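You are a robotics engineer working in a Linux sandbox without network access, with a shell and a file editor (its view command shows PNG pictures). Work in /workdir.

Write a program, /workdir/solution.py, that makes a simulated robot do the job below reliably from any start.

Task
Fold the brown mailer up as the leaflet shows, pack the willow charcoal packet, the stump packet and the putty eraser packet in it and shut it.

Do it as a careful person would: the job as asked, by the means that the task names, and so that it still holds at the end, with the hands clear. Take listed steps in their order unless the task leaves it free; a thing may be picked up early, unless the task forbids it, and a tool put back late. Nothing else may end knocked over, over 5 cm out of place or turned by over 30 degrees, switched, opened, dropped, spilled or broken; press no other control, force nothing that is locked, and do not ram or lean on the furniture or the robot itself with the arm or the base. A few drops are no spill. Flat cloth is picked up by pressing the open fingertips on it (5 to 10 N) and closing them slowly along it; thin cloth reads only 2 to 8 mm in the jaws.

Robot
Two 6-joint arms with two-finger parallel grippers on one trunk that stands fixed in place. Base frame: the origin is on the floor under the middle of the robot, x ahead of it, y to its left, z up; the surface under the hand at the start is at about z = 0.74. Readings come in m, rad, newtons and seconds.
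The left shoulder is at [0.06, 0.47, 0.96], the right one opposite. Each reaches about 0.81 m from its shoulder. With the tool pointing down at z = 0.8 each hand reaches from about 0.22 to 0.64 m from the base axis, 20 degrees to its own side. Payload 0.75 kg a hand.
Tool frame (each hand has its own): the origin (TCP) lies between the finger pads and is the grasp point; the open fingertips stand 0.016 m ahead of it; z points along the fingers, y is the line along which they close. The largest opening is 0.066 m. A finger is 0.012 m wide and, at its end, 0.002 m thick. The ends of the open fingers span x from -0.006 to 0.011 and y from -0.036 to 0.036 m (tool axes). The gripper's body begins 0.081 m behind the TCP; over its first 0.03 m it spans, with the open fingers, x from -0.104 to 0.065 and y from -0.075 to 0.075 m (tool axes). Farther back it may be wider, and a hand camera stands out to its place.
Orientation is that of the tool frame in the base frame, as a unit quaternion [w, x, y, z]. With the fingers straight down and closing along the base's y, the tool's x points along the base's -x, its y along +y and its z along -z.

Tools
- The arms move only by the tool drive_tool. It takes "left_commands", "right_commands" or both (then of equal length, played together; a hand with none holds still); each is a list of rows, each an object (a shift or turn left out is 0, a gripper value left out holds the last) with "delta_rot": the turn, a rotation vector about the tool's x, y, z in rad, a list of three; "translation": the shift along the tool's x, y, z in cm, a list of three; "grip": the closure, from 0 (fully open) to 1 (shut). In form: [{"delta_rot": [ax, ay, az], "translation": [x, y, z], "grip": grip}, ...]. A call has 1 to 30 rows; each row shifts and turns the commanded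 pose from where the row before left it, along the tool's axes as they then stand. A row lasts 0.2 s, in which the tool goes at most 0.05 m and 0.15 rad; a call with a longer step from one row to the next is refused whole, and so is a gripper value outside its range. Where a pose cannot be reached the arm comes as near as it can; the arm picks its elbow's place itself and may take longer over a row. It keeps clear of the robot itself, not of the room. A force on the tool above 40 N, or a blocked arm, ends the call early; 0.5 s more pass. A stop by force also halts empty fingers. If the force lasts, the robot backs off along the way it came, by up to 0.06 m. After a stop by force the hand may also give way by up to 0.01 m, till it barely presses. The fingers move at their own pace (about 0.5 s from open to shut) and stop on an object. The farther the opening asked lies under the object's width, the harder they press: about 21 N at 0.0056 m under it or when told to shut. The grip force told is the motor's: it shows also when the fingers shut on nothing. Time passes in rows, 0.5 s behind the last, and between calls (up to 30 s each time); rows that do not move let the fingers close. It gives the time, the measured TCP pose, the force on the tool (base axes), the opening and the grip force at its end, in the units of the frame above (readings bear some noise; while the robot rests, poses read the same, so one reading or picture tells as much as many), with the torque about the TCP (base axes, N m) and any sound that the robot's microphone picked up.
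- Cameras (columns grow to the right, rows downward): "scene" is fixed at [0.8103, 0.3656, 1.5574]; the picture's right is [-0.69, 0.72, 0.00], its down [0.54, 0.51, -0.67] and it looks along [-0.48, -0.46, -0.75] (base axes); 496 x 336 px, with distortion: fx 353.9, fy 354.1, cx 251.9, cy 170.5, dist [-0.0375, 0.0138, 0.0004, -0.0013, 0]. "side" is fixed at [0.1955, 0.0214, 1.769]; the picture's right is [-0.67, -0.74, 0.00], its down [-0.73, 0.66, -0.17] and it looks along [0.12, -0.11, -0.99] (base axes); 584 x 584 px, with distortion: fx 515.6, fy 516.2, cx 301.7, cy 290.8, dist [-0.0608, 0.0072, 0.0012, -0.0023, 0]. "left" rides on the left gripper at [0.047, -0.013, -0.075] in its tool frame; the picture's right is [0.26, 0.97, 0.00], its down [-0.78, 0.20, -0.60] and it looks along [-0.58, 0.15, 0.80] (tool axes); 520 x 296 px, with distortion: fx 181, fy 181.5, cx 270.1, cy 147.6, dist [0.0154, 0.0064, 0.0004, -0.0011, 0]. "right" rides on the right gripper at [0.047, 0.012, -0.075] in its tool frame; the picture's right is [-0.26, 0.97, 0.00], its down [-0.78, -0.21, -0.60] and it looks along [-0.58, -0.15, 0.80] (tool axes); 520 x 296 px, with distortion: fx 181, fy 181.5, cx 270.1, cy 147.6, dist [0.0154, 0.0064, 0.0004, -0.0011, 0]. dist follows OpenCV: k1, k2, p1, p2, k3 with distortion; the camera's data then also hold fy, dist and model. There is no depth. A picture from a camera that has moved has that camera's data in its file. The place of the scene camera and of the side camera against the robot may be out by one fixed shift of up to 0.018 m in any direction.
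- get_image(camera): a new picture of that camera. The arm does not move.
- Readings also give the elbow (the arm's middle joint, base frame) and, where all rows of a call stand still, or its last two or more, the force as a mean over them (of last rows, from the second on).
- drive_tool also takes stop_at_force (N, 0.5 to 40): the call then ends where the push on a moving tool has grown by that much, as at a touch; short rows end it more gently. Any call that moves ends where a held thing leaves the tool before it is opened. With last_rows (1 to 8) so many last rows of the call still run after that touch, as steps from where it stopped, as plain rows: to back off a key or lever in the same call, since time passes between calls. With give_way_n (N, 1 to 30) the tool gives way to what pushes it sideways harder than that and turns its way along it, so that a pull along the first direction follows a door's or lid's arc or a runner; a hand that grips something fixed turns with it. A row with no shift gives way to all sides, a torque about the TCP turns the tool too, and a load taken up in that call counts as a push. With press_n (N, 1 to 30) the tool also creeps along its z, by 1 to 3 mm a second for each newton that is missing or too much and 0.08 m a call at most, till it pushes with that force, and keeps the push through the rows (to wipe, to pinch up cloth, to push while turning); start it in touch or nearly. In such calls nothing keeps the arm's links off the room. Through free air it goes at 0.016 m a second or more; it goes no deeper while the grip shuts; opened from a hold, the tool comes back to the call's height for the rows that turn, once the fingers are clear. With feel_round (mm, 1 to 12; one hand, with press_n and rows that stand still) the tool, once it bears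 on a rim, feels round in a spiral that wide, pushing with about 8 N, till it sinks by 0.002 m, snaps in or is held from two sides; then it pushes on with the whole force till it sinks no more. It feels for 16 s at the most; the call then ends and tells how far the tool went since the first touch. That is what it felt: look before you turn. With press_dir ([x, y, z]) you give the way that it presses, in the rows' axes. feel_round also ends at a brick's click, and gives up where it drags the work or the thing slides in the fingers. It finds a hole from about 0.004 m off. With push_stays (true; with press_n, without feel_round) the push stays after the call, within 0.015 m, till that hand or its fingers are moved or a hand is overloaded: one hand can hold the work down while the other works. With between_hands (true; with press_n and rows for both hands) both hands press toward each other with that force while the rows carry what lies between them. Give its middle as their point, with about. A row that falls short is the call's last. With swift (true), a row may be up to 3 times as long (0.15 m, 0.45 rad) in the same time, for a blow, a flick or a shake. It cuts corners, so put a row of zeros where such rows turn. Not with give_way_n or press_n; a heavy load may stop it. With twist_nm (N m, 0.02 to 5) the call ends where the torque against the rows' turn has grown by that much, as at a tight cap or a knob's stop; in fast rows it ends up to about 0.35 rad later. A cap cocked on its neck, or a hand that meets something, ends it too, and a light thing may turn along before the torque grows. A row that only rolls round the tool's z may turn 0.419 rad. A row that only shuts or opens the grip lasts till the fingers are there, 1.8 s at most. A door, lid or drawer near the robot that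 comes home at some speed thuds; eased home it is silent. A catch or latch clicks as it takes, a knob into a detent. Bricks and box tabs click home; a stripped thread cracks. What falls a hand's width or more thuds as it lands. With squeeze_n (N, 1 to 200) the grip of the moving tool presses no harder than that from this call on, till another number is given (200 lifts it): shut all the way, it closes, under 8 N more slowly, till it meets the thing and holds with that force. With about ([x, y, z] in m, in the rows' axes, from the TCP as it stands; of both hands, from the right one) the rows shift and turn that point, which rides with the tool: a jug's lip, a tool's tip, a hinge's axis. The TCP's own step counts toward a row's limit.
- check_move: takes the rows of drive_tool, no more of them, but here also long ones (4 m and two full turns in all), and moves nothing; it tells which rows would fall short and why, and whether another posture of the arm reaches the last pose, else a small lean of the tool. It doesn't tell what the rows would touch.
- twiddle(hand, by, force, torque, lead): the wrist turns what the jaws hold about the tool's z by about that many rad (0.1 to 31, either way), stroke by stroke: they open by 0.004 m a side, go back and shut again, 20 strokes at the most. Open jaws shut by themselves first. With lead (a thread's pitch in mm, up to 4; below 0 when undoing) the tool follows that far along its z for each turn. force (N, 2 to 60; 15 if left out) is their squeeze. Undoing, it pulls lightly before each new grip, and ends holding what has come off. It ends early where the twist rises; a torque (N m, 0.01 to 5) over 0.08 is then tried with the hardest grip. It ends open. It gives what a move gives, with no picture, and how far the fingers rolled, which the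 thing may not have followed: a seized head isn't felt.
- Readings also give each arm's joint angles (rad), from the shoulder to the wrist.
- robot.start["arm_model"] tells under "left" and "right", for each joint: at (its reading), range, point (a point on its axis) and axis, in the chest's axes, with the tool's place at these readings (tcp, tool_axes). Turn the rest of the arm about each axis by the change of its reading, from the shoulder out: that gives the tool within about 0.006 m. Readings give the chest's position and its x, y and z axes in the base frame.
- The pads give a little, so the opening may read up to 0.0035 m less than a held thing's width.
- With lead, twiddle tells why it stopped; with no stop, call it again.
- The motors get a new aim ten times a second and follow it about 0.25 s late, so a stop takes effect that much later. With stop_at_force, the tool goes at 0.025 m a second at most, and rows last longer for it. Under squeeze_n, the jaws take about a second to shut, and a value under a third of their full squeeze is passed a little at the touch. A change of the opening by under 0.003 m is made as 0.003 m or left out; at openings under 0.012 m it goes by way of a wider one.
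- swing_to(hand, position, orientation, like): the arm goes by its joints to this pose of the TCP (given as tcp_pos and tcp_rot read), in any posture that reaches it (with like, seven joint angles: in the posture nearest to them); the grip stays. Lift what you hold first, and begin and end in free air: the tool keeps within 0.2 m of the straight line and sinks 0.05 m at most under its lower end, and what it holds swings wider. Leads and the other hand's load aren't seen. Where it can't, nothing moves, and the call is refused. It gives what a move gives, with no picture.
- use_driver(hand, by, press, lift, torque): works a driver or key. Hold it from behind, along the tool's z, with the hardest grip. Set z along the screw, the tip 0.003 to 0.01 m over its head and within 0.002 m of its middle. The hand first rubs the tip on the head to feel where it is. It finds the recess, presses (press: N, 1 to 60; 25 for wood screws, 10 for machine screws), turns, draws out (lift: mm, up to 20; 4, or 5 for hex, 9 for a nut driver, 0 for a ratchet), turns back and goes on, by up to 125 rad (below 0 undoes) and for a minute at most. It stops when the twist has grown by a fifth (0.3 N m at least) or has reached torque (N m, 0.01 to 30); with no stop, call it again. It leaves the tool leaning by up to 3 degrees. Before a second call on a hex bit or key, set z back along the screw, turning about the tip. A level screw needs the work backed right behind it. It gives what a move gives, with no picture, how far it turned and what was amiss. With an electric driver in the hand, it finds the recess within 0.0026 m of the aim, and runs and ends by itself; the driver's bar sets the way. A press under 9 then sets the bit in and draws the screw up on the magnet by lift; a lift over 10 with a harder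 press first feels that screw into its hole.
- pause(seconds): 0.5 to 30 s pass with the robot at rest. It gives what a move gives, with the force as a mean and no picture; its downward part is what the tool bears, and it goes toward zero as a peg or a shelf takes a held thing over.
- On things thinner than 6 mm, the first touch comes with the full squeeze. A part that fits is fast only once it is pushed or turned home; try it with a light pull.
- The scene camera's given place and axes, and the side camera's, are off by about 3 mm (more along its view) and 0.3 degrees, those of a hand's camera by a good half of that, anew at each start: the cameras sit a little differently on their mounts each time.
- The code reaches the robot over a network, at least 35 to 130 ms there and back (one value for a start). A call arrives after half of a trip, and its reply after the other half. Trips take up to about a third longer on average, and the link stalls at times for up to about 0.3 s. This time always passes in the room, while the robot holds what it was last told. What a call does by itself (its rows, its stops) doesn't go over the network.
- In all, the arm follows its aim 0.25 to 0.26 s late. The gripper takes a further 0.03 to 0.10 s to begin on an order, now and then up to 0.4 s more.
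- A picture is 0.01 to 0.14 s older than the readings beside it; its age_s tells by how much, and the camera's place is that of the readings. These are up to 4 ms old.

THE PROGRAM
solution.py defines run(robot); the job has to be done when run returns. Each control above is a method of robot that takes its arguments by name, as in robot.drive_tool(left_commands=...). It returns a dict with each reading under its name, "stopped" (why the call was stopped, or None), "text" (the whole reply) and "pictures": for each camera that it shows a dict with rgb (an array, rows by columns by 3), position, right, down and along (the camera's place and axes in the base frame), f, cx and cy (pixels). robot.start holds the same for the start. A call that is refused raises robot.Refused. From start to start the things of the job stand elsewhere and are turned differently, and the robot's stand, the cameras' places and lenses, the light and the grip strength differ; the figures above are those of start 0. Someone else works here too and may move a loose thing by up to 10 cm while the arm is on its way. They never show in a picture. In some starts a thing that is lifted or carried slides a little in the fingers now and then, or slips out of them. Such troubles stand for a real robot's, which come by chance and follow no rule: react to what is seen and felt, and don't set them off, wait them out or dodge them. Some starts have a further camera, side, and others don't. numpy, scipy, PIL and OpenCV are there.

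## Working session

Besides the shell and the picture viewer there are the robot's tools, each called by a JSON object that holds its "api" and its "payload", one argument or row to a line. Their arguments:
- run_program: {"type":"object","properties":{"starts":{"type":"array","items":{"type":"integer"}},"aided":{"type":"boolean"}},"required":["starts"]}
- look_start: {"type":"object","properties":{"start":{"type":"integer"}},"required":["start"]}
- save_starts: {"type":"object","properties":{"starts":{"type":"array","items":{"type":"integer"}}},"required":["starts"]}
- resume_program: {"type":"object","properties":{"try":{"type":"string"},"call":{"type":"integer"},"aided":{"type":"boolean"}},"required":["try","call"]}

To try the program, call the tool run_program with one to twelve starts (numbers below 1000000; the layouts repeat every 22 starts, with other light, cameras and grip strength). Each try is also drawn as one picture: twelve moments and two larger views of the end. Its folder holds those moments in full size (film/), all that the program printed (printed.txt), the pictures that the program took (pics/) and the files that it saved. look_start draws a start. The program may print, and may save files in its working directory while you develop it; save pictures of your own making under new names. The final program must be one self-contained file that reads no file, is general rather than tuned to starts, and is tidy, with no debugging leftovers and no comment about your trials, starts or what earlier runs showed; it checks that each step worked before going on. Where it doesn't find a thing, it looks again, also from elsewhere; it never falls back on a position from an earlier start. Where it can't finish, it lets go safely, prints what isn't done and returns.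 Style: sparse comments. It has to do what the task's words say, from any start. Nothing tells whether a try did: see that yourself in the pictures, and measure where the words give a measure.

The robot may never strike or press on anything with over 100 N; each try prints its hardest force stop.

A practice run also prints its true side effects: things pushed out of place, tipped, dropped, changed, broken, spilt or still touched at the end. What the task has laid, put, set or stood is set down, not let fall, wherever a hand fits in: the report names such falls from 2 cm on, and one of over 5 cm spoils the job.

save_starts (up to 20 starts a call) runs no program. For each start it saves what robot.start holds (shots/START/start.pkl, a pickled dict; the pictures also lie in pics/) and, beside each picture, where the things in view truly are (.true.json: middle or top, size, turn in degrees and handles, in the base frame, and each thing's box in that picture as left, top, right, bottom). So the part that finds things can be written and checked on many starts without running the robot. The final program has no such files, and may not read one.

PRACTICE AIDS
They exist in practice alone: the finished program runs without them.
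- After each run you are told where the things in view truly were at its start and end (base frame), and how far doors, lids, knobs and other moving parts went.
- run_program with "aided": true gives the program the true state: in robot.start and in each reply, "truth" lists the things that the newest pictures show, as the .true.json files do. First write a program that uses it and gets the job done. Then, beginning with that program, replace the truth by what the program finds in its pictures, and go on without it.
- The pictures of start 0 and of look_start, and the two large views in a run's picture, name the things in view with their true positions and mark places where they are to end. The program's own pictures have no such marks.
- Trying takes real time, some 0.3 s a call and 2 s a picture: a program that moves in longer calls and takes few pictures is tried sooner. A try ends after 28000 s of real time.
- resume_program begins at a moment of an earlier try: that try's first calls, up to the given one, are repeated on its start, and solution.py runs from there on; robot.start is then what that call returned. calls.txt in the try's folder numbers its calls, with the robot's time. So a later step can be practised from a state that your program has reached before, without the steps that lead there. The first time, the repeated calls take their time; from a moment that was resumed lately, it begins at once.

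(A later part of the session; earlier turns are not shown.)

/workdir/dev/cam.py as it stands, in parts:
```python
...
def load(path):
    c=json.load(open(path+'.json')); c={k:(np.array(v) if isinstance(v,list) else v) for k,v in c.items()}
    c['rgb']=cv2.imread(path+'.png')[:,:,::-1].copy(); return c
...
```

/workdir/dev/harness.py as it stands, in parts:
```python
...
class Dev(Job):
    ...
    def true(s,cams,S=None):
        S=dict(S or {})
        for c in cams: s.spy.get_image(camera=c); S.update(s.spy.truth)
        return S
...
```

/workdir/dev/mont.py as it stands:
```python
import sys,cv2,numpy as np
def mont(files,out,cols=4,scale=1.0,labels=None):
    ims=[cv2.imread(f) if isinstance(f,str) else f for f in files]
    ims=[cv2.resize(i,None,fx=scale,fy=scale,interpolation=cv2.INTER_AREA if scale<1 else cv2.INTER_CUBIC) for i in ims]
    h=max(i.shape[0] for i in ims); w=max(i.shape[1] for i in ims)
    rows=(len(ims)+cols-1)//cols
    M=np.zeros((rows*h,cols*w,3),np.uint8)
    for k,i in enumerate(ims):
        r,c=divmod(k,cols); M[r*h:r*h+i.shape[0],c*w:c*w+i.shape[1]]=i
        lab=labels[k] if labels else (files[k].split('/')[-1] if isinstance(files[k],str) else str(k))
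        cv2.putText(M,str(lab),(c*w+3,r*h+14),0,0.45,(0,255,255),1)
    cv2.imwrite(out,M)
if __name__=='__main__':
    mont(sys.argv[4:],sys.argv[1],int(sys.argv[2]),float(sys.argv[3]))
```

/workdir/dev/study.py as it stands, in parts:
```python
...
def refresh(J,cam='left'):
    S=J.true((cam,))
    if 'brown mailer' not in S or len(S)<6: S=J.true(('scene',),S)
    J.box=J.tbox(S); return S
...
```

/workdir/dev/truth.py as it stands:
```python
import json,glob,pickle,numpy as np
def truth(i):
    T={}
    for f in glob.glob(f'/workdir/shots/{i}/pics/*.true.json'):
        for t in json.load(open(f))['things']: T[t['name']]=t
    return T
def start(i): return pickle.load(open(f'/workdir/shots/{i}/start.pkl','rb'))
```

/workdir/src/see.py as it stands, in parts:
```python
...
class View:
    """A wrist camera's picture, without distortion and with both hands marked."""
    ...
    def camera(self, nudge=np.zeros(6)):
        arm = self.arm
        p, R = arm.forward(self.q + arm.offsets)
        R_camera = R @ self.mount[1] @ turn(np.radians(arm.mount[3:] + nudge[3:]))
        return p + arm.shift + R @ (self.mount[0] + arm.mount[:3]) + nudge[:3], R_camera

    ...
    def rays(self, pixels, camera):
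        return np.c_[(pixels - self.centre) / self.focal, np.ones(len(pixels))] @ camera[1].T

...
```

```bash
cd /workdir
cat runs/080_start18/log.txt | cut -c1-260; ls runs/080_start18 | head -20; ls -la --time-style=full-iso runs/080_start18/*.pkl | awk '{print $7,$9}' | sort | sed -n '1p;15p;30p;45p;$p'
```

```text
survey 0.86
survey 0.87
survey 0.82
survey 0.82
survey 0.82
survey 0.84
survey 0.86
survey 0.82
survey 0.81
survey 0.81
survey 0.85
survey 0.80
survey 0.83
survey 0.85
CAL err 0.36 box [322.4 283.4  -6.8] true [331.  278.3  -7.3] left [ 0.9 -0.   0.  -1.6  2.7  1.3] [-0.2  4.8  0.8] [1.  0.8 0.1] right [-1.  -0.5  0.1  5.2 -0.4  3. ] [ 0.3 -4.8  1.1] [ 0.4 -0.2  2.5]
SAVED a call 55
room 24.82 1.59
    squeezed #66 (324 284 -7.5)  tips [ 75.  133.1   0.3] [75.  79.8  2.8] w 53.4 err [ 2.2 -1.2  5.4] F [-13.3, 3.3, 19.9]
    turned #69 (324 282 -7.5) Lbe=19 tips [ 73.8 104.8  32.7] [74.  86.4  6.7] w 31.8 err [-0.9 -1.3 -0.5] F [-6.5, 6.1, 5.8]
look l #76 t105 (325 276 -7.8) Lbe=19 z 1 tilt 0 | err [ 0.1 -0.1  0.1] ag 0.83  cpu 0.4
    astride #84 (325 276 -7.8) Lbe=19 tips [ 81.2 125.7   4. ] [ 81.3 111.   18.7] w 20.7 err [1.2 2.3 0.9] F [3.1, 2.1, 6.6]
    ear held #89 (326 273 -7.1) Lbe=44 | l at [ 81.5 109.   25. ] err [1.2 2.5 3.8] w 1.8
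station [348. 220. -21.] 14.89
look l #102 t133 (342 213 -17.6) back=33 Lbe=22 z -0 tilt 0 | err [0.3 0.4 0. ] ag 0.71  cpu 0.7
    astride #112 (342 213 -17.5) back=33 Lbe=22 tips [ 73.3 102.5  32.3] [ 82.8 116.5  17.9] w 22.2 err [ 0.2 -0.  -0.9] F [3.7, 0.4, 2.9]
    ear held #117 (339 218 -20.4) back=31 Lbe=39 | l at [ 73.7 103.1  33.4] err [0.7 0.1 0.5] w 1.8
    over #122 (337 215 -19.4) back=144 Lbe=-24 Rbe=-12 | l at [ 31.1 107.2  31.6] err [3.3 1.7 5.4] w 2.4
look l #131 t167 (334 220 -19.7) back=73 Lbe=3 z -0 tilt 0 | err [-0.4  0.2 -0.1] ag 0.70  cpu 1.0
    squeezed #143 (335 218 -20.6) back=73 Lbe=3 tips [-77.6 133.1   0.7] [-77.8  78.    2.9] w 55.2 err [ 0.9 -1.8  3. ] F [-9.4, 7.0, 26.4]
    turned #146 (335 217 -20.2) back=72 Lfe=15 Lbe=3 tips [-78.2 102.9  35.8] [-78.2  84.4   9.6] w 32.1 err [-0.6 -2.3 -0.8] F [-3.8, 6.7, 4.0]
look l #153 t191 (335 213 -19.5) back=72 Lfe=15 Lbe=3 z 1 tilt 0 | err [-0.   0.1  0.3] ag 0.72  cpu 0.5
    squeezed #165 (336 214 -19.6) back=72 Lfe=16 Lbe=3 tips [-75.7 130.4   0.8] [-76.1  78.2   3.1] w 52.2 err [ 0.4 -3.   3.3] F [-3.2, -0.6, 22.2]
    turned #168 (336 212 -19.1) back=72 Lfe=76 Lbe=3 tips [-75.5 107.7  39.4] [-75.7  85.2   7.2] w 39.3 err [0.  1.1 1.4] F [-3.1, 7.3, 11.1]
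look l #175 t215 (336 205 -16.9) back=71 Lfe=37 Lbe=3 z -0 tilt 0 | err [0.2 0.2 0.1] ag 0.69  cpu 0.4
    astride #183 (336 205 -17.0) back=71 Lfe=37 Lbe=3 tips [-78.9 115.6   9.8] [-78.9 100.6  24.9] w 21.3 err [-0.9 -0.2 -0.3] F [-6.0, 0.7, 6.7]
    ear held #188 (337 205 -17.1) back=71 Lfe=44 Lbe=3 | l at [-78.5 104.8  21.7] err [1.4 0.7 0.5] w 1.8
station [376. 220. -21.] 24.93
look l #199 t237 (377 217 -21.9) front=18 back=70 Lfe=37 Lbe=3 z -0 tilt 0 | err [-0.6 -0.1  0.1] ag 0.66 Lfe-12 cpu 0.6
    astride #207 (377 217 -21.9) front=18 back=70 Lfe=37 Lbe=3 tips [-84.1 111.1  16.3] [-79.3  95.8  31.2] w 21.9 err [-0.2 -1.1 -0.5] F [-5.8, 1.5, 5.9]
    ear held #212 (383 217 -20.9) front=15 back=69 Lfe=44 Lbe=3 | l at [-81.7 100.4  28.7] err [2.  0.2 1.4] w 1.8
    over #218 (385 213 -20.3) front=146 back=69 Lfe=-26 Lbe=3 Rfe=-23 | l at [-27.  104.3  28.7] err [ 3.8 -2.4  2.5] w 2.1
look l #227 t294 (385 214 -19.0) front=88 back=68 Lfe=5 Lbe=3 z -0 tilt 0 | err [ 0.3 -0.2  0.1] ag 0.68  cpu 0.8
SAVED b call 228
station [348. 238. -14.] 9.39
look l #245 t311 (346 243 -14.2) front=88 back=68 Lfe=5 Lbe=3? Rfe=-11 Rbe=-3 z 2 tilt 1 | err [-0.  -0.  -0.3] ag 0.77 Rfe+11 Rbe+3 cpu 0.2
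  CHECK 247 right hand would fall short: row 8 (row 8: the arm would meet the robot's body; short by 0.01 m and 0.017 rad; no clear posture reaches the last pose from here; it does with the tool turned by [0.157, 0.122, 0.175] rad about the base axes)
look l #251 t315 (344 239 -13.8) front=80 back=68 Lfe=5 Lbe=3? Rfe=-11 Rbe=-3 z 1 tilt 0 | err [-2.   0.3 -0.2] ag 0.80  cpu 0.2
    ear #264 (339 241 -12.7) front=80 back=68 Lfe=149 Lbe=3 Rfe=-11 Rbe=-3 | l at [-25.2  52.9  23.4] err [ 1.  -1.4  4. ] w 0.0 | r at [-57.3 -50.4  47.1] err [-5.  -0.9  1.1] w 2.4
look l #279 t439 (344 244 -12.9) front=85 back=68 Lfe=90 Lbe=3? Rfe=-11 Rbe=-3 z -0 tilt 0 | err [-0.1 -0.1 -0. ] ag 0.80  cpu 0.7
station [344.  243.7 -12.9] 11.33
    ear #297 (344 243 -12.2) front=85 back=68 Lfe=90 Lbe=149 Rfe=-11? Rbe=-3 | l at [35.2 55.7 22.8] err [-2.4  0.7 -0.4] w 0.0 | r at [ 68.7 -68.4  42.3] err [0.9 2.  0.2] w 1.8
look l #306 t476 (344 244 -12.4) front=85 back=68 Lfe=90? Lbe=76 Rfe=-11 Rbe=-3 z 1 tilt 0 | err [ 0.  -0.5  0.2] ag 0.82  cpu 0.7
station [343.8 244.  -12.4] 11.33
    before #316 (344 243 -13.2) front=85? back=66 Lfe=90? Lbe=76? Rfe=-11 Rbe=-3 tips [-28.8 239.4   6.4] [-28.3 206.9  35.8] w 43.8 err [ 0.2 -0.8 -0.6] F [-8.4, -1.3, 5.3]
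    side up #323 (343 243 -12.2) front=85? back=67 Lfe=90 Lbe=90 Louter=90 Ltop=9 Linner=8 Rfe=-11? Rbe=-3 | l at [-23.1  60.1 125.6] err [0.8 0.4 0.3] w 44.1 | r at [ 68.8 -68.5  43.4] err [0.1 1.7 1.3] w 1.8
look l #334 t504 (343 244 -13.1) front=85 back=88 Lfe=90? Lbe=76? Louter=42? Rfe=-11 Rbe=-3 z 1 tilt 0 | err [-0.5 -1.4  0. ] ag 0.78  cpu 0.6
station [320. 130. -14.] 2.24
look l #342 t511 (319 131 -13.9) front=85 back=88 Lfe=90? Lbe=76? Louter=42? Rfe=-11 Rbe=-3 z 1 tilt 0 | err [-0.7 -0.7  0. ] ag 0.76  cpu 0.2
    down #354 [90.2 97.9 45.4] tab [43.23, 11.94] w 48.0 at [-10.2  67.3   8.2] f/b 86 88 tilt 0 
    shut #361 [ 89.9  70.8 109.3] tab [81.94, 2.61] w 8.4 at [-10.3  86.1   9. ] f/b 86 88 tilt 0 
  call 365 ['heard: click']
    tilted #366 [ 90.4  79.8 100.5] tab [81.89, 1.52] w 11.7 at [-10.2  87.3   8. ] f/b 86 88 tilt 0 
    open #369 [89.6 79.8 99.5] tab [80.78, 1.62] w 23.7 at [-8.3 87.2  7.6] f/b 87 88 tilt 0 
    pressed #382 [90.4 94.  85.3] tab [80.7, -0.18] w 0.0 at [-4.7 85.6 67.1] f/b 85 89 tilt 0 
look l #391 t556 (321 130 -13.6) front=85? back=88? Lfe=90? Lbe=90? Louter=90? Ltop=94 Linner=90? Rfe=-11 Rbe=-2 z -0 tilt 0 | err [ 0.  -0.6 -0.1] ag 0.70 Ltop-4 cpu 0.3
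SAVED c call 392
station [418. 220. -28.] 5.41
look r #409 t579 (422 221 -25.9) front=90 back=89 Lfe=90 Lbe=89 Louter=90 Ltop=95 Linner=84 Rfe=-11 Rbe=-2? z 5 tilt 3 | err [5.5 3.2 1.4] ag 0.51 front-5 Ltop-5 cpu 0.3
    ear #420 (432 225 -23.8) front=90 back=89 Lfe=89 Lbe=89 Louter=90 Ltop=95 Linner=84 Rfe=-11 Rbe=127 Router=-2 | l at [-52.2  45.8  49.1] err [9.7 2.1 5.8] w 2.7 | r at [ 18.6 -65.1  13.7] err [-1.8 -0.8 -2.6] w 0.0
look r #427 t690 (430 226 -24.7) front=90 back=89 Lfe=89 Lbe=89 Louter=90 Ltop=95 Linner=84 Rfe=-11 Rbe=85? z 4 tilt 3 | err [3.7 2.  0.5] ag 0.64 front-5 cpu 0.8
station [390. 202. -21.] 3.35
look r #435 t696 (387 204 -22.1) front=90 back=89 Lfe=89 Lbe=89 Louter=90 Ltop=95 Linner=84 Rfe=-11? Rbe=85? z 5 tilt 4 | err [5.9 1.6 1.2] ag 0.53 front-6 Louter-3 cpu 0.3
    ear #446 (386 200 -22.9) front=90 back=89 Lfe=89 Lbe=89 Louter=90 Ltop=95 Linner=84 Rfe=157 Rbe=75 Router=-2 | l at [-51.9  45.1  49.4] err [7.  0.5 6.1] w 2.7 | r at [-24.7 -49.8  10.7] err [ 4.4  1.1 -5.3] w 0.0
look r #453 t807 (385 200 -22.7) front=90 back=89 Lfe=89 Lbe=89 Louter=90 Ltop=95 Linner=84 Rfe=94 Rbe=85? z 5 tilt 3 | err [4.6 1.4 1. ] ag 0.53 front-6 Rfe-6 cpu 0.7
station [320. 184.  -7.] 7.48
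look r #461 t814 (321 183 -7.0) front=90 back=89 Lfe=89 Lbe=89 Louter=90 Ltop=95 Linner=84 Rfe=94 Rbe=85? z 5 tilt 4 | err [3.5 2.  0.8] ag 0.57 front-6 cpu 0.2
    before #471 (315 182 -7.2) front=90 back=89 Lfe=89 Lbe=89 Louter=90 Ltop=95 Linner=84 Rfe=94? Rbe=85? Router=-2 tips [ -19.8 -204.8   35.6] [ -19.7 -237.3    6.2] w 43.8 err [-1.3  0.4 -0.8] F [-3.7, -4.6, 5.5]
    side up #478 (318 183 -6.0) front=90 back=89? Lfe=89 Lbe=89 Louter=90 Ltop=95 Linner=84 Rfe=94 Rbe=85? Rtop=14 Rinner=11 | l at [-51.5  45.1  49.7] err [ 4.  -1.7  3.5] w 2.7 | r at [-24.6 -55.1 128.8] err [-1.3  2.9  3.5] w 44.1
look r #487 t840 (319 182 -5.8) front=90 back=87 Lfe=89 Lbe=89 Louter=90 Ltop=95 Linner=84 Rfe=94 Rbe=85? Router=42? z 3 tilt 2 | err [1.6 1.6 0.1] ag 0.76 Rfe-3 cpu 0.6
station [362. 130.   7.] 3.02
look r #495 t845 (362 131 7.1) front=90 back=87 Lfe=89 Lbe=89 Louter=90 Ltop=95 Linner=84 Rfe=94 Rbe=85? Router=42? z 4 tilt 2 | err [1.  3.1 0.2] ag 0.61 front-4 Louter-3 Rfe-3 cpu 0.3
    down #507 [90.4 99.2 41.4] tab [-40.83, 13.47] w 48.6 at [ -7.  -67.8  19.7] f/b 89 87 tilt 0 
    shut #514 [ 90.1  70.6 109.5] tab [-81.95, 2.61] w 8.7 at [ -5.1 -87.4  17.7] f/b 89 87 tilt 1 
    tilted #519 [ 90.4  75.8 104.4] tab [-81.88, 1.99] w 12.3 at [ -4.7 -88.8  18.3] f/b 88 87 tilt 2 
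    open #522 [ 89.7  77.7 101.5] tab [-80.72, 1.86] w 24.3 at [ -1.8 -85.5  15. ] f/b 88 87 tilt 2 
  call 524 ['heard: click']
    pressed #535 [89.6 79.9 99.4] tab [-80.78, 1.61] w 0.0 at [ -6.8 -76.3  61.2] f/b 89 87 tilt 3 
look r #540 t886 (361 124 5.5) front=89 back=89 Lfe=89 Lbe=89 Louter=89 Ltop=95 Linner=84 Rfe=90 Rbe=90? Router=90? Rtop=90? Rinner=90? z 4 tilt 3 | err [2.7 1.7 0.3] ag 0.55 front-4 Louter-4 cpu 0.3
SAVED d call 541
station [320. 112.  -7.] 17.57
look r #548 t890 (324 117 -5.8) front=89 back=89 Lfe=89 Lbe=89 Louter=90 Ltop=95 Linner=84 Rfe=90 Rbe=90? Router=90? Rtop=90? Rinner=99 z 3 tilt 3 | err [ 2.   0.6 -0.3] ag 0.77 front-4 Louter-3 Rinner-9 cpu 0.3
    lid back #556 (331 119 -3.2) front=89 back=86 lid=-79 Lfe=89 Lbe=89 Louter=90 Ltop=95 Linner=84 Rfe=90? Rbe=89 Router=90? Rtop=90? Rinner=99? | l at [-51.9  43.5  50. ] err [10.4 -3.7  6.8] w 3.0 | r at [109.5 -44.7  78.3] err [-9.7 10.8  5.6] w 0.0
look r #561 t904 (329 118 -3.9) front=89 back=88 lid=-40? Lfe=89 Lbe=89 Louter=90 Ltop=95 Linner=84 Rfe=89 Rbe=90? Router=90? Rtop=80 Rinner=99 z 1 tilt 1 | err [ 1.1  0.2 -0.4] ag 0.75 Rtop+10 cpu 0.6
station [320. 112.  -7.] 17.45
look r #569 t909 (316 112 -9.6) front=89 back=89 lid=-40? Lfe=89 Lbe=89 Louter=90 Ltop=95 Linner=84 Rfe=90 Rbe=90? Router=90? Rtop=80 Rinner=99 z 3 tilt 3 | err [ 2.  -0.4 -0.4] ag 0.68 front-4 Louter-4 cpu 0.3
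packet willow charcoal 10
    down #597 (317 110 -9.5) front=89 back=89 lid=-40? Lfe=89 Lbe=89 Louter=90 Ltop=95 Linner=84 Rfe=90 Rbe=89 Router=90 Rtop=80? Rinner=99 tips [14.   7.9 11.7] [-25.    7.1  11.2] w 39.0 err [-2.   0.9  1.9] F [-0.9, -0.8, 10.2]
look r #606 t944 (315 109 -10.0) front=89 back=89 lid=-40? Lfe=89 Lbe=89 Louter=90 Ltop=95 Linner=84 Rfe=90 Rbe=90? Router=90? Rtop=80 Rinner=99 z 2 tilt 2 | err [ 1.7 -0.1 -0.4] ag 0.75  cpu 0.3
packet stump 10
    down #632 (314 107 -10.6) front=89 back=89 lid=-40? Lfe=89 Lbe=89? Louter=90 Ltop=95 Linner=84 Rfe=90 Rbe=89 Router=90 Rtop=80 Rinner=99 tips [14.1  7.3 26.6] [-21.    6.8  26.6] w 35.1 err [-1.2  0.4  0.7] F [9.4, 21.9, -7.3]
look r #641 t978 (314 107 -10.5) front=89 back=89 lid=-40? Lfe=89 Lbe=89 Louter=90 Ltop=95 Linner=84 Rfe=90 Rbe=90? Router=90? Rtop=80 Rinner=99 z 3 tilt 2 | err [ 2.5 -0.3 -0.4] ag 0.73  cpu 0.3
packet putty eraser 10
ENDED Trouble the right arm was held up: None ['pack:220', 'pick:278', 'travel:45', 'drive:215']
a.pkl
b.pkl
c.pkl
calls.txt
d.pkl
film
film.png
l0076.pkl
l0102.pkl
l0131.pkl
l0153.pkl
l0175.pkl
l0199.pkl
l0227.pkl
l0245.pkl
l0251.pkl
l0279.pkl
l0306.pkl
l0334.pkl
l0342.pkl
09:08:21.181711780 runs/080_start18/v0005.pkl
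09:09:19.092497721 runs/080_start18/a.pkl
09:13:20.942629436 runs/080_start18/b.pkl
09:20:06.669696584 runs/080_start18/c.pkl
09:34:55.141053718 runs/080_start18/v0645.pkl
```

```bash
cd /workdir && head -5 runs/080_start18/calls.txt; ls runs/080_start18/pics | tail -12; ls runs/080_start18/v0*.pkl | tail -8; python3 - <<'E'
import sys; sys.path.insert(0,'dev')
from mont import mont
import glob
f=sorted(glob.glob('runs/080_start18/pics/*right.png'))
print(len(f))
mont(f[-7:]+[f[2]],'v/a.png',2,1.3)
E
```

```text
1 0.1 s check_move
2 5.0 s drive_tool
3 5.1 s check_move
4 7.1 s drive_tool
5 7.2 s get_image
647_scene.json
647_scene.png
668_right.json
668_right.png
677_right.json
677_right.png
678_scene.json
678_scene.png
681_right.json
681_right.png
682_scene.json
682_scene.png
runs/080_start18/v0548.pkl
runs/080_start18/v0561.pkl
runs/080_start18/v0569.pkl
runs/080_start18/v0573.pkl
runs/080_start18/v0606.pkl
runs/080_start18/v0610.pkl
runs/080_start18/v0641.pkl
runs/080_start18/v0645.pkl
32
```

View /workdir/v/a.png

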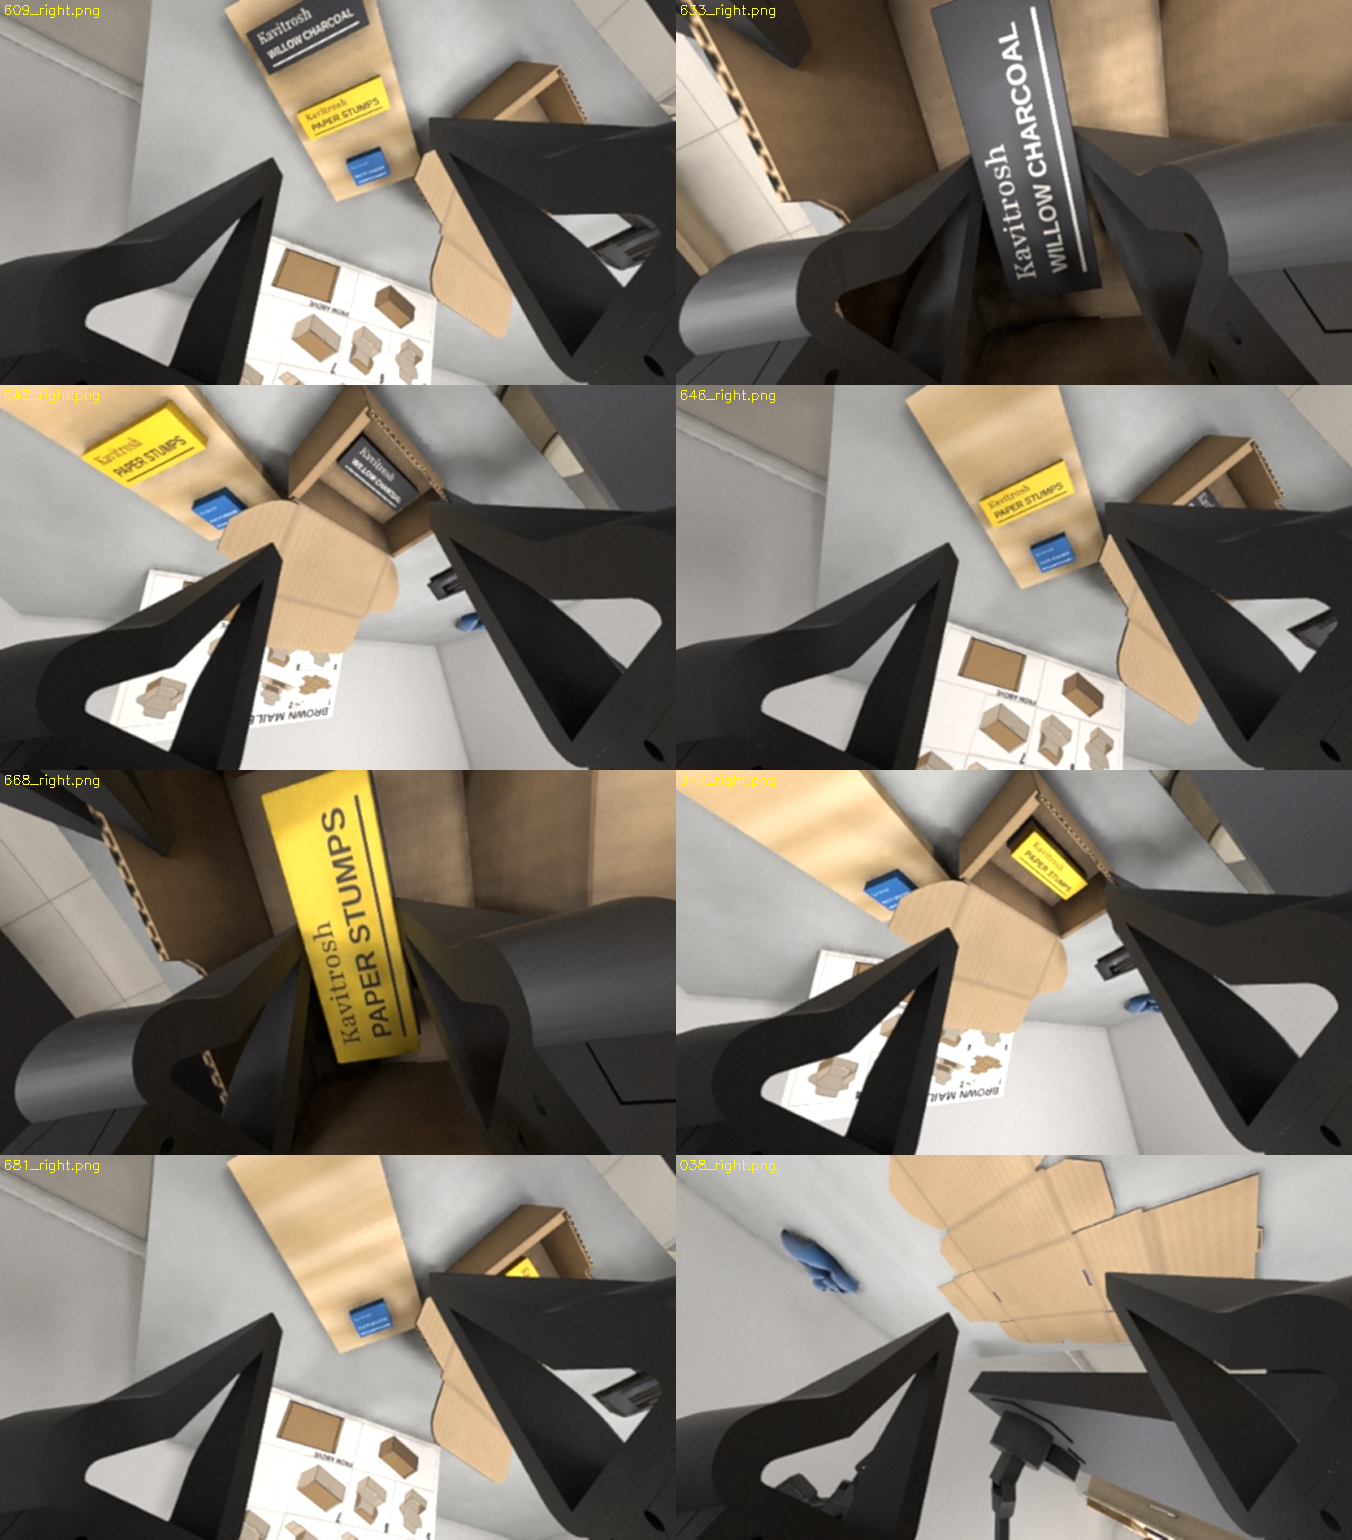

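```bash
cd /workdir && python3 - <<'E'
import sys; sys.path[:0]=['dev','src']
from mont import mont
from truth import *
import glob,cv2,json
ims=[];lab=[]
for i in range(40):
    best=None
    for f in glob.glob(f'shots/{i}/pics/*.true.json'):
        T={t['name']:t for t in json.load(open(f))['things']}
        bs=[T[n+' packet']['box'] for n in ('willow charcoal','stump','putty eraser') if n+' packet' in T and 'box' in T[n+' packet']]
        if len(bs)==3:
            b=np.array(bs); bb=[b[:,0].min(),b[:,1].min(),b[:,2].max(),b[:,3].max()]; a=(bb[2]-bb[0])*(bb[3]-bb[1])
            if best is None or a>best[0]: best=(a,f,bb)
    if best:
        im=cv2.imread(best[1].replace('.true.json','.png')); l,t,r,b=[int(x) for x in best[2]]; c=im[max(t-20,0):b+20,max(l-20,0):r+20]; s=170/max(c.shape[:2]); ims.append(cv2.resize(c,None,fx=s,fy=s)); lab.append(f'{i} {best[1].split("_")[-1][:4]}')
mont(ims,'v/a.png',8,1.0,lab)
for i in range(22):
    T=truth(i); m=T['brown mailer']; 
    print(i,'mailer',np.round(1000*np.array(m['centre'][:2])),round(m['yaw']+90), *[(n[:3],np.round(1000*np.array(T[n+' packet']['centre'][:2])).astype(int).tolist(),round(T[n+' packet']['yaw'])) for n in ('willow charcoal','stump','putty eraser') if n+' packet' in T])
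E
```

```text
0 mailer [308. 128.] 1 ('wil', [371, -363], -179) ('stu', [370, -278], -179) ('put', [369, -193], -179)
1 mailer [321. 181.] -3 ('wil', [428, -164], 99) ('stu', [512, -150], 99) ('put', [595, -137], 99)
2 mailer [344.  77.] 39 ('wil', [464, -286], -89) ('stu', [379, -287], -89) ('put', [294, -288], -89)
3 mailer [350. 108.] 0 ('wil', [382, -224], 31) ('stu', [426, -297], 31) ('put', [470, -370], 31)
4 mailer [397. 272.] 29 ('wil', [517, -208], -102) ('stu', [434, -190], -102) ('put', [351, -172], -102)
5 mailer [404. 217.] -2 ('wil', [368, -125], 8) ('stu', [379, -210], 8) ('put', [390, -294], 8)
6 mailer [311.  45.] 0 ('wil', [506, -397], -151) ('stu', [464, -323], -151) ('put', [422, -249], -151)
7 mailer [399. 201.] 22 ('wil', [345, -272], 97) ('stu', [429, -262], 97) ('put', [513, -251], 97)
8 mailer [353.  26.] -38 ('wil', [334, -309], 94) ('stu', [419, -303], 94) ('put', [504, -297], 94)
9 mailer [350. 115.] -1 ('wil', [405, -318], 128) ('stu', [472, -266], 128) ('put', [539, -213], 128)
10 mailer [347. 240.] 3 ('wil', [527, -70], -18) ('stu', [501, -151], -18) ('put', [474, -231], -18)
11 mailer [404. 123.] 5 ('wil', [483, -391], -137) ('stu', [425, -329], -137) ('put', [367, -267], -137)
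12 mailer [353. 142.] -1 ('wil', [337, -182], 25) ('stu', [372, -260], 25) ('put', [408, -337], 25)
13 mailer [403. 254.] 3 ('wil', [520, -228], -165) ('stu', [498, -146], -165) ('put', [476, -64], -165)
14 mailer [346. 265.] -7 ('wil', [578, -120], -81) ('stu', [494, -134], -81) ('put', [410, -147], -81)
15 mailer [351. 236.] -33 ('wil', [495, -308], -175) ('stu', [487, -223], -175) ('put', [479, -138], -175)
16 mailer [320.  79.] -10 ('wil', [430, -411], 171) ('stu', [444, -327], 171) ('put', [458, -243], 171)
17 mailer [358.  82.] 9 ('wil', [508, -258], -31) ('stu', [464, -330], -31) ('put', [420, -403], -31)
18 mailer [331. 278.] -7 ('wil', [351, -181], 149) ('stu', [395, -108], 149) ('put', [439, -35], 149)
19 mailer [404. 131.] 13 ('wil', [472, -282], -104) ('stu', [390, -261], -104) ('put', [308, -240], -104)
20 mailer [447. 237.] 12 ('wil', [524, -230], -148) ('stu', [479, -158], -148) ('put', [434, -86], -148)
21 mailer [397. 260.] 26 ('wil', [356, -131], 77) ('stu', [439, -149], 77) ('put', [522, -168], 77)
```

View /workdir/v/a.png

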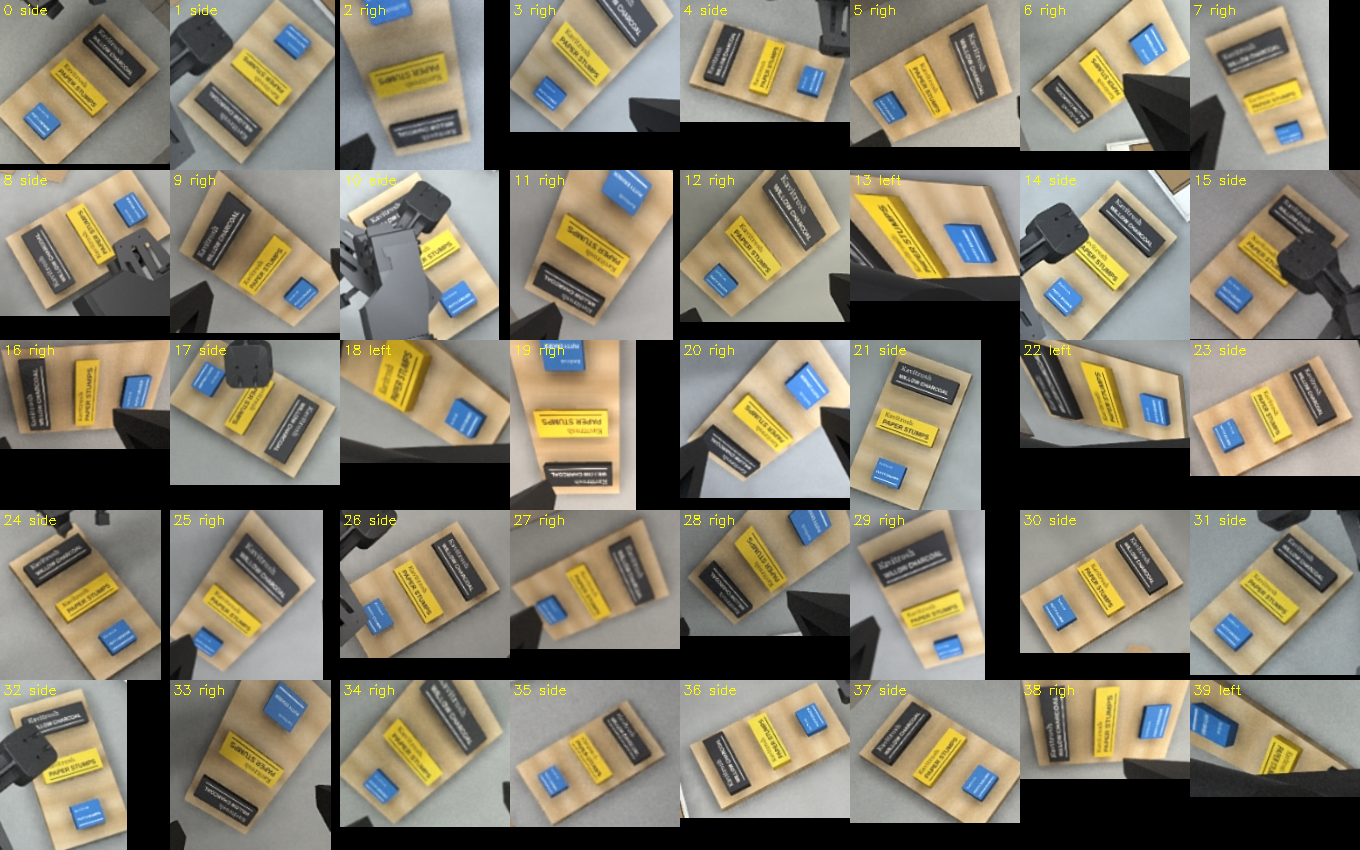

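```bash
cd /workdir && ls runs/080_start18/pics/*.png | awk -F/ '{print $NF}' | sed -n '60,100p' | tr '\n' ' '; python3 - <<'E'
import sys; sys.path[:0]=['dev','src']
from mont import mont
import glob
f=[x for x in sorted(glob.glob('runs/080_start18/pics/*.png')) if 530<int(x.split('/')[-1][:3])<575]
mont(f[:8],'v/a.png',2,1.3)
E
```

```text
347_left.png 354_scene.png 365_left.png 366_scene.png 373_left.png 374_scene.png 385_left.png 392_left.png 397_left.png 401_left.png 414_left.png 423_left.png 424_scene.png 441_right.png 442_scene.png 454_scene.png 461_right.png 462_scene.png 469_right.png 470_scene.png 482_scene.png 489_right.png 490_scene.png 497_right.png 498_scene.png 507_right.png 514_scene.png 523_right.png 524_scene.png 531_right.png 532_scene.png 543_right.png 550_right.png 555_right.png 558_right.png 571_right.png 576_right.png 577_scene.png 584_right.png 585_scene.png 592_scene.png 
```

View /workdir/v/a.png

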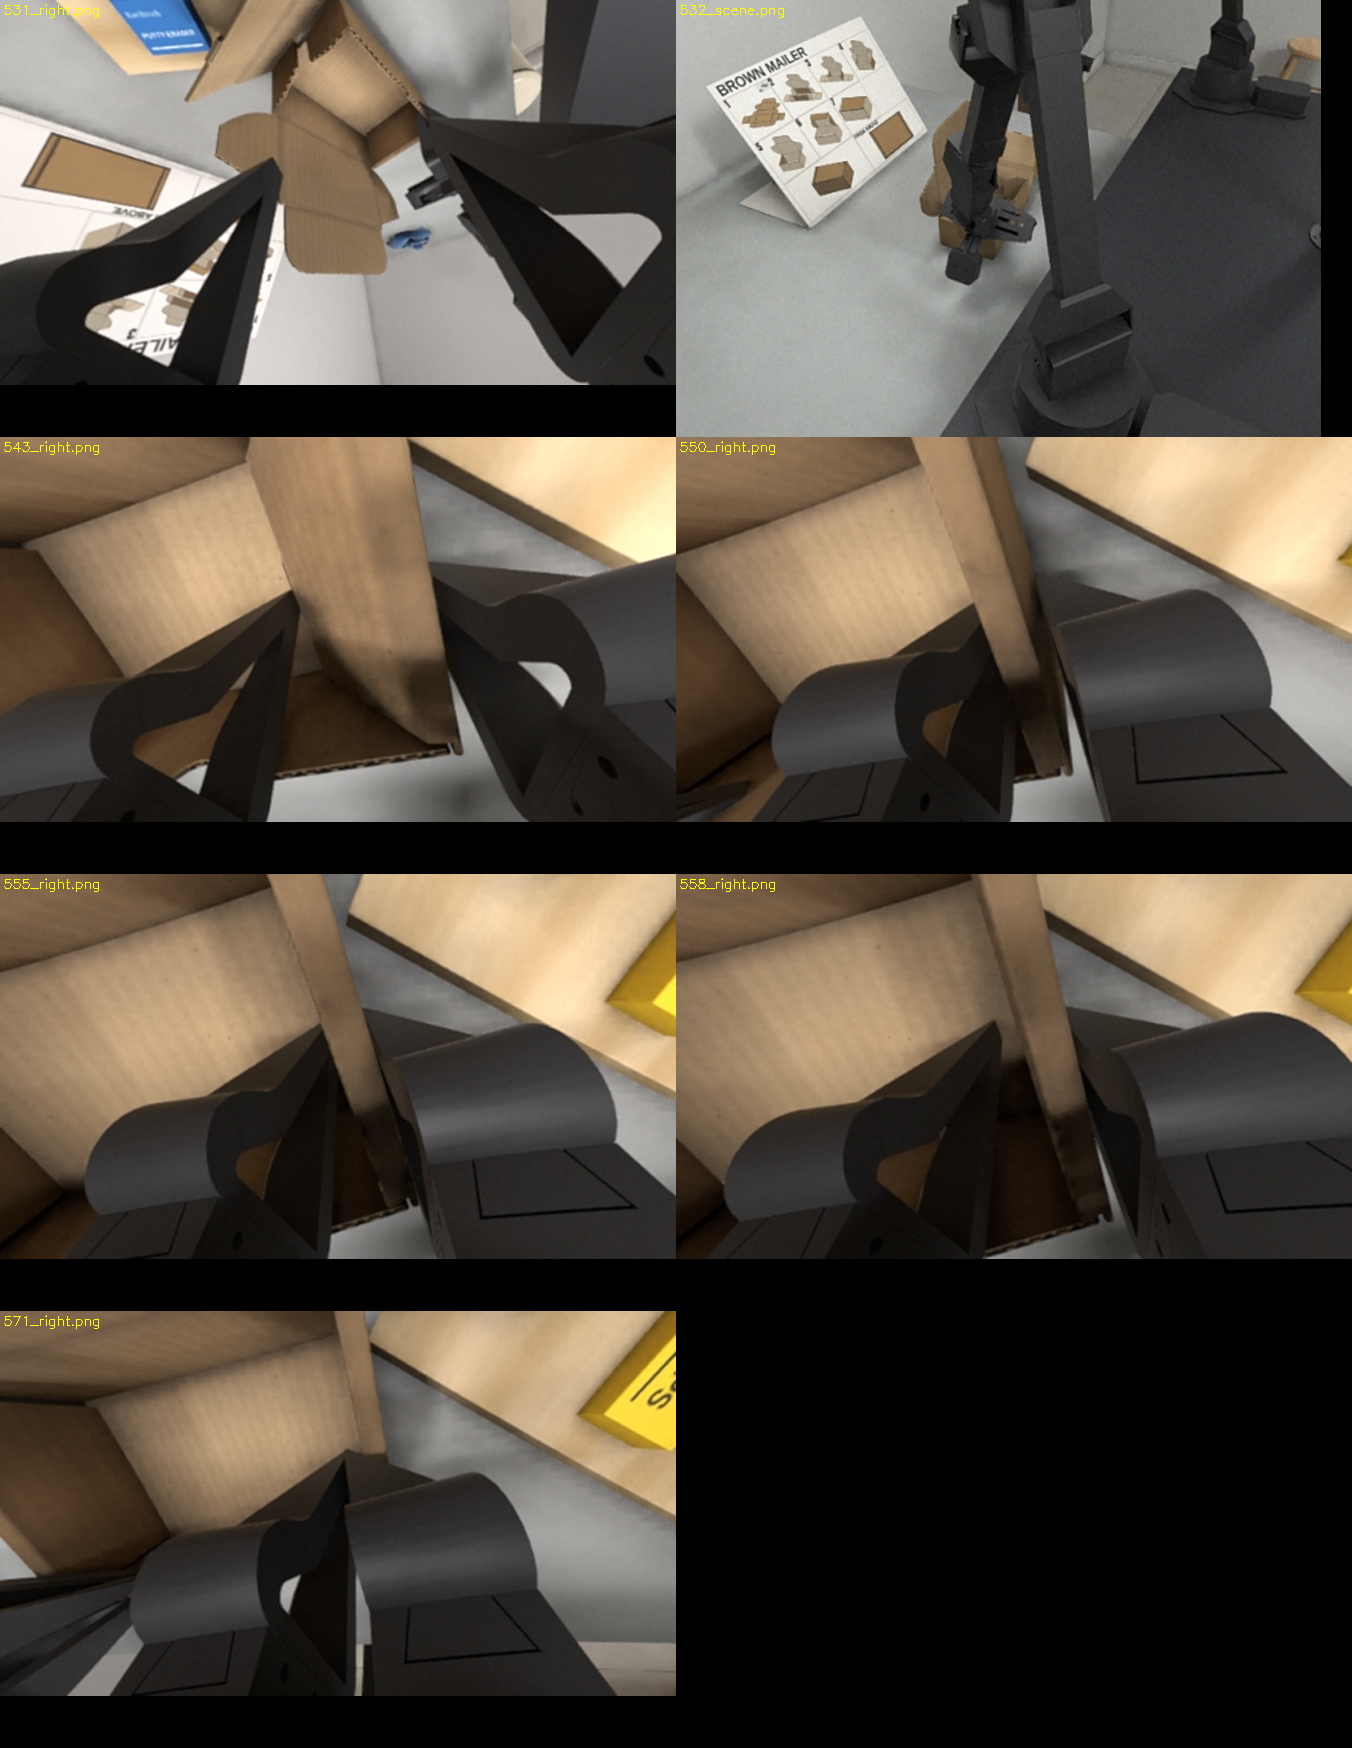

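```bash
cd /workdir && cat > dev/views.py <<'E'
"rebuilds saved views offline"
import sys,glob,pickle; sys.path[:0]=['/workdir/src','/workdir/dev']
from see import *
np.set_printoptions(precision=2,suppress=True,linewidth=200)
_start=pickle.load(open('/workdir/shots/0/start.pkl','rb'))
class Bot: start=_start
def load(f):
    d=pickle.load(open(f,'rb')); L,R=Arm(Bot,'left'),Arm(Bot,'right'); L.other,R.other=R,L
    for a,x in zip((L,R),d['arms']): a.__dict__.update(x)
    v=View(L if d['arm']=='left' else R,d['pic']); v.truth=d['truth']; v.gauge=d['gauge']; v.box=d['box']; v.rgb=d['pic']['rgb']; return v
def G(g,place): return np.r_[(rz(np.radians(g[2]))@[*place[:2],0])[:2]+g[:2],place[2]+g[2]]
E
python3 - <<'E'
import sys; sys.path[:0]=['dev']
from views import *
for run in ('080_start18','078_start8','075_start12'):
  for f in sorted(glob.glob(f'runs/{run}/v*.pkl'))[::4 if run!='080_start18' else 3]:
    v=load(f); cam=v.camera(); r=v.rays(v.spots,cam); t=(TABLE-cam[0][2])/np.minimum(r[:,2],-1e-6); P=cam[0]+r*t[:,None]
    ok=(P[:,0]>260)&(P[:,0]<600)&(abs(P[:,1])<550); c=v.colour[v.spots[ok,1],v.spots[ok,0]]; w=c[:,0]-c[:,2]; n=np.percentile(v.warmth[v.free>0],25)
    g=c[w<n+0.1]
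    print(run[4:],f[-8:-4],v.arm.name[0],'n %.2f'%n,len(g),'R-B %.2f G-B %.2f light %.2f'%(np.median(g[:,0]-g[:,2]),np.median(g[:,1]-g[:,2]),np.median(g.mean(1))),'p75 %.2f'%np.percentile(v.light[v.free>0],75),'GB25 %.2f'%np.percentile((v.colour[...,1]-v.colour[...,2])[v.free>0],25))
E
```

```text
start18 0005 l n 0.02 1240 R-B 0.02 G-B 0.03 light 5.20 p75 5.22 GB25 0.03
start18 0016 l n 0.03 703 R-B 0.03 G-B 0.03 light 5.15 p75 5.20 GB25 0.03
start18 0029 r n 0.02 909 R-B 0.02 G-B 0.02 light 5.39 p75 5.38 GB25 0.01
start18 0038 r n 0.03 1025 R-B 0.02 G-B 0.02 light 5.39 p75 5.41 GB25 0.02
start18 0047 r n 0.04 307 R-B 0.02 G-B 0.02 light 5.32 p75 5.23 GB25 0.02
start18 0102 l n 0.03 788 R-B 0.03 G-B 0.03 light 5.11 p75 5.08 GB25 0.03
start18 0175 l n 0.03 1020 R-B 0.02 G-B 0.03 light 5.23 p75 5.20 GB25 0.03
start18 0245 l n 0.03 807 R-B 0.02 G-B 0.03 light 5.16 p75 5.14 GB25 0.03
start18 0306 l n 0.02 909 R-B 0.02 G-B 0.03 light 5.18 p75 5.16 GB25 0.03
start18 0391 l n 0.02 1188 R-B 0.02 G-B 0.03 light 5.16 p75 5.14 GB25 0.03
start18 0435 r n 0.02 1205 R-B 0.02 G-B 0.01 light 5.28 p75 5.35 GB25 0.01
start18 0487 r n 0.03 601 R-B 0.03 G-B 0.02 light 5.26 p75 5.28 GB25 0.02
start18 0548 r n 0.02 789 R-B 0.02 G-B 0.02 light 5.30 p75 5.34 GB25 0.01
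start18 0573 r n 0.02 1843 R-B 0.02 G-B 0.02 light 5.25 p75 5.29 GB25 0.02
start18 0641 r n 0.02 717 R-B 0.02 G-B 0.02 light 5.28 p75 5.37 GB25 0.01
start8 0081 l n 0.01 825 R-B 0.01 G-B 0.02 light 5.28 p75 5.22 GB25 0.02
start8 0187 l n 0.01 809 R-B 0.01 G-B 0.02 light 5.14 p75 5.13 GB25 0.02
start12 0005 l n 0.03 1223 R-B 0.03 G-B 0.04 light 5.29 p75 5.30 GB25 0.04
start12 0019 l n 0.03 475 R-B 0.03 G-B 0.04 light 5.38 p75 5.32 GB25 0.04
start12 0033 r n 0.07 1069 R-B 0.07 G-B 0.07 light 5.33 p75 5.26 GB25 0.07
start12 0047 r n 0.08 228 R-B 0.07 G-B 0.07 light 5.30 p75 5.27 GB25 0.07
start12 0127 l n 0.03 724 R-B 0.03 G-B 0.04 light 5.27 p75 5.26 GB25 0.04
```

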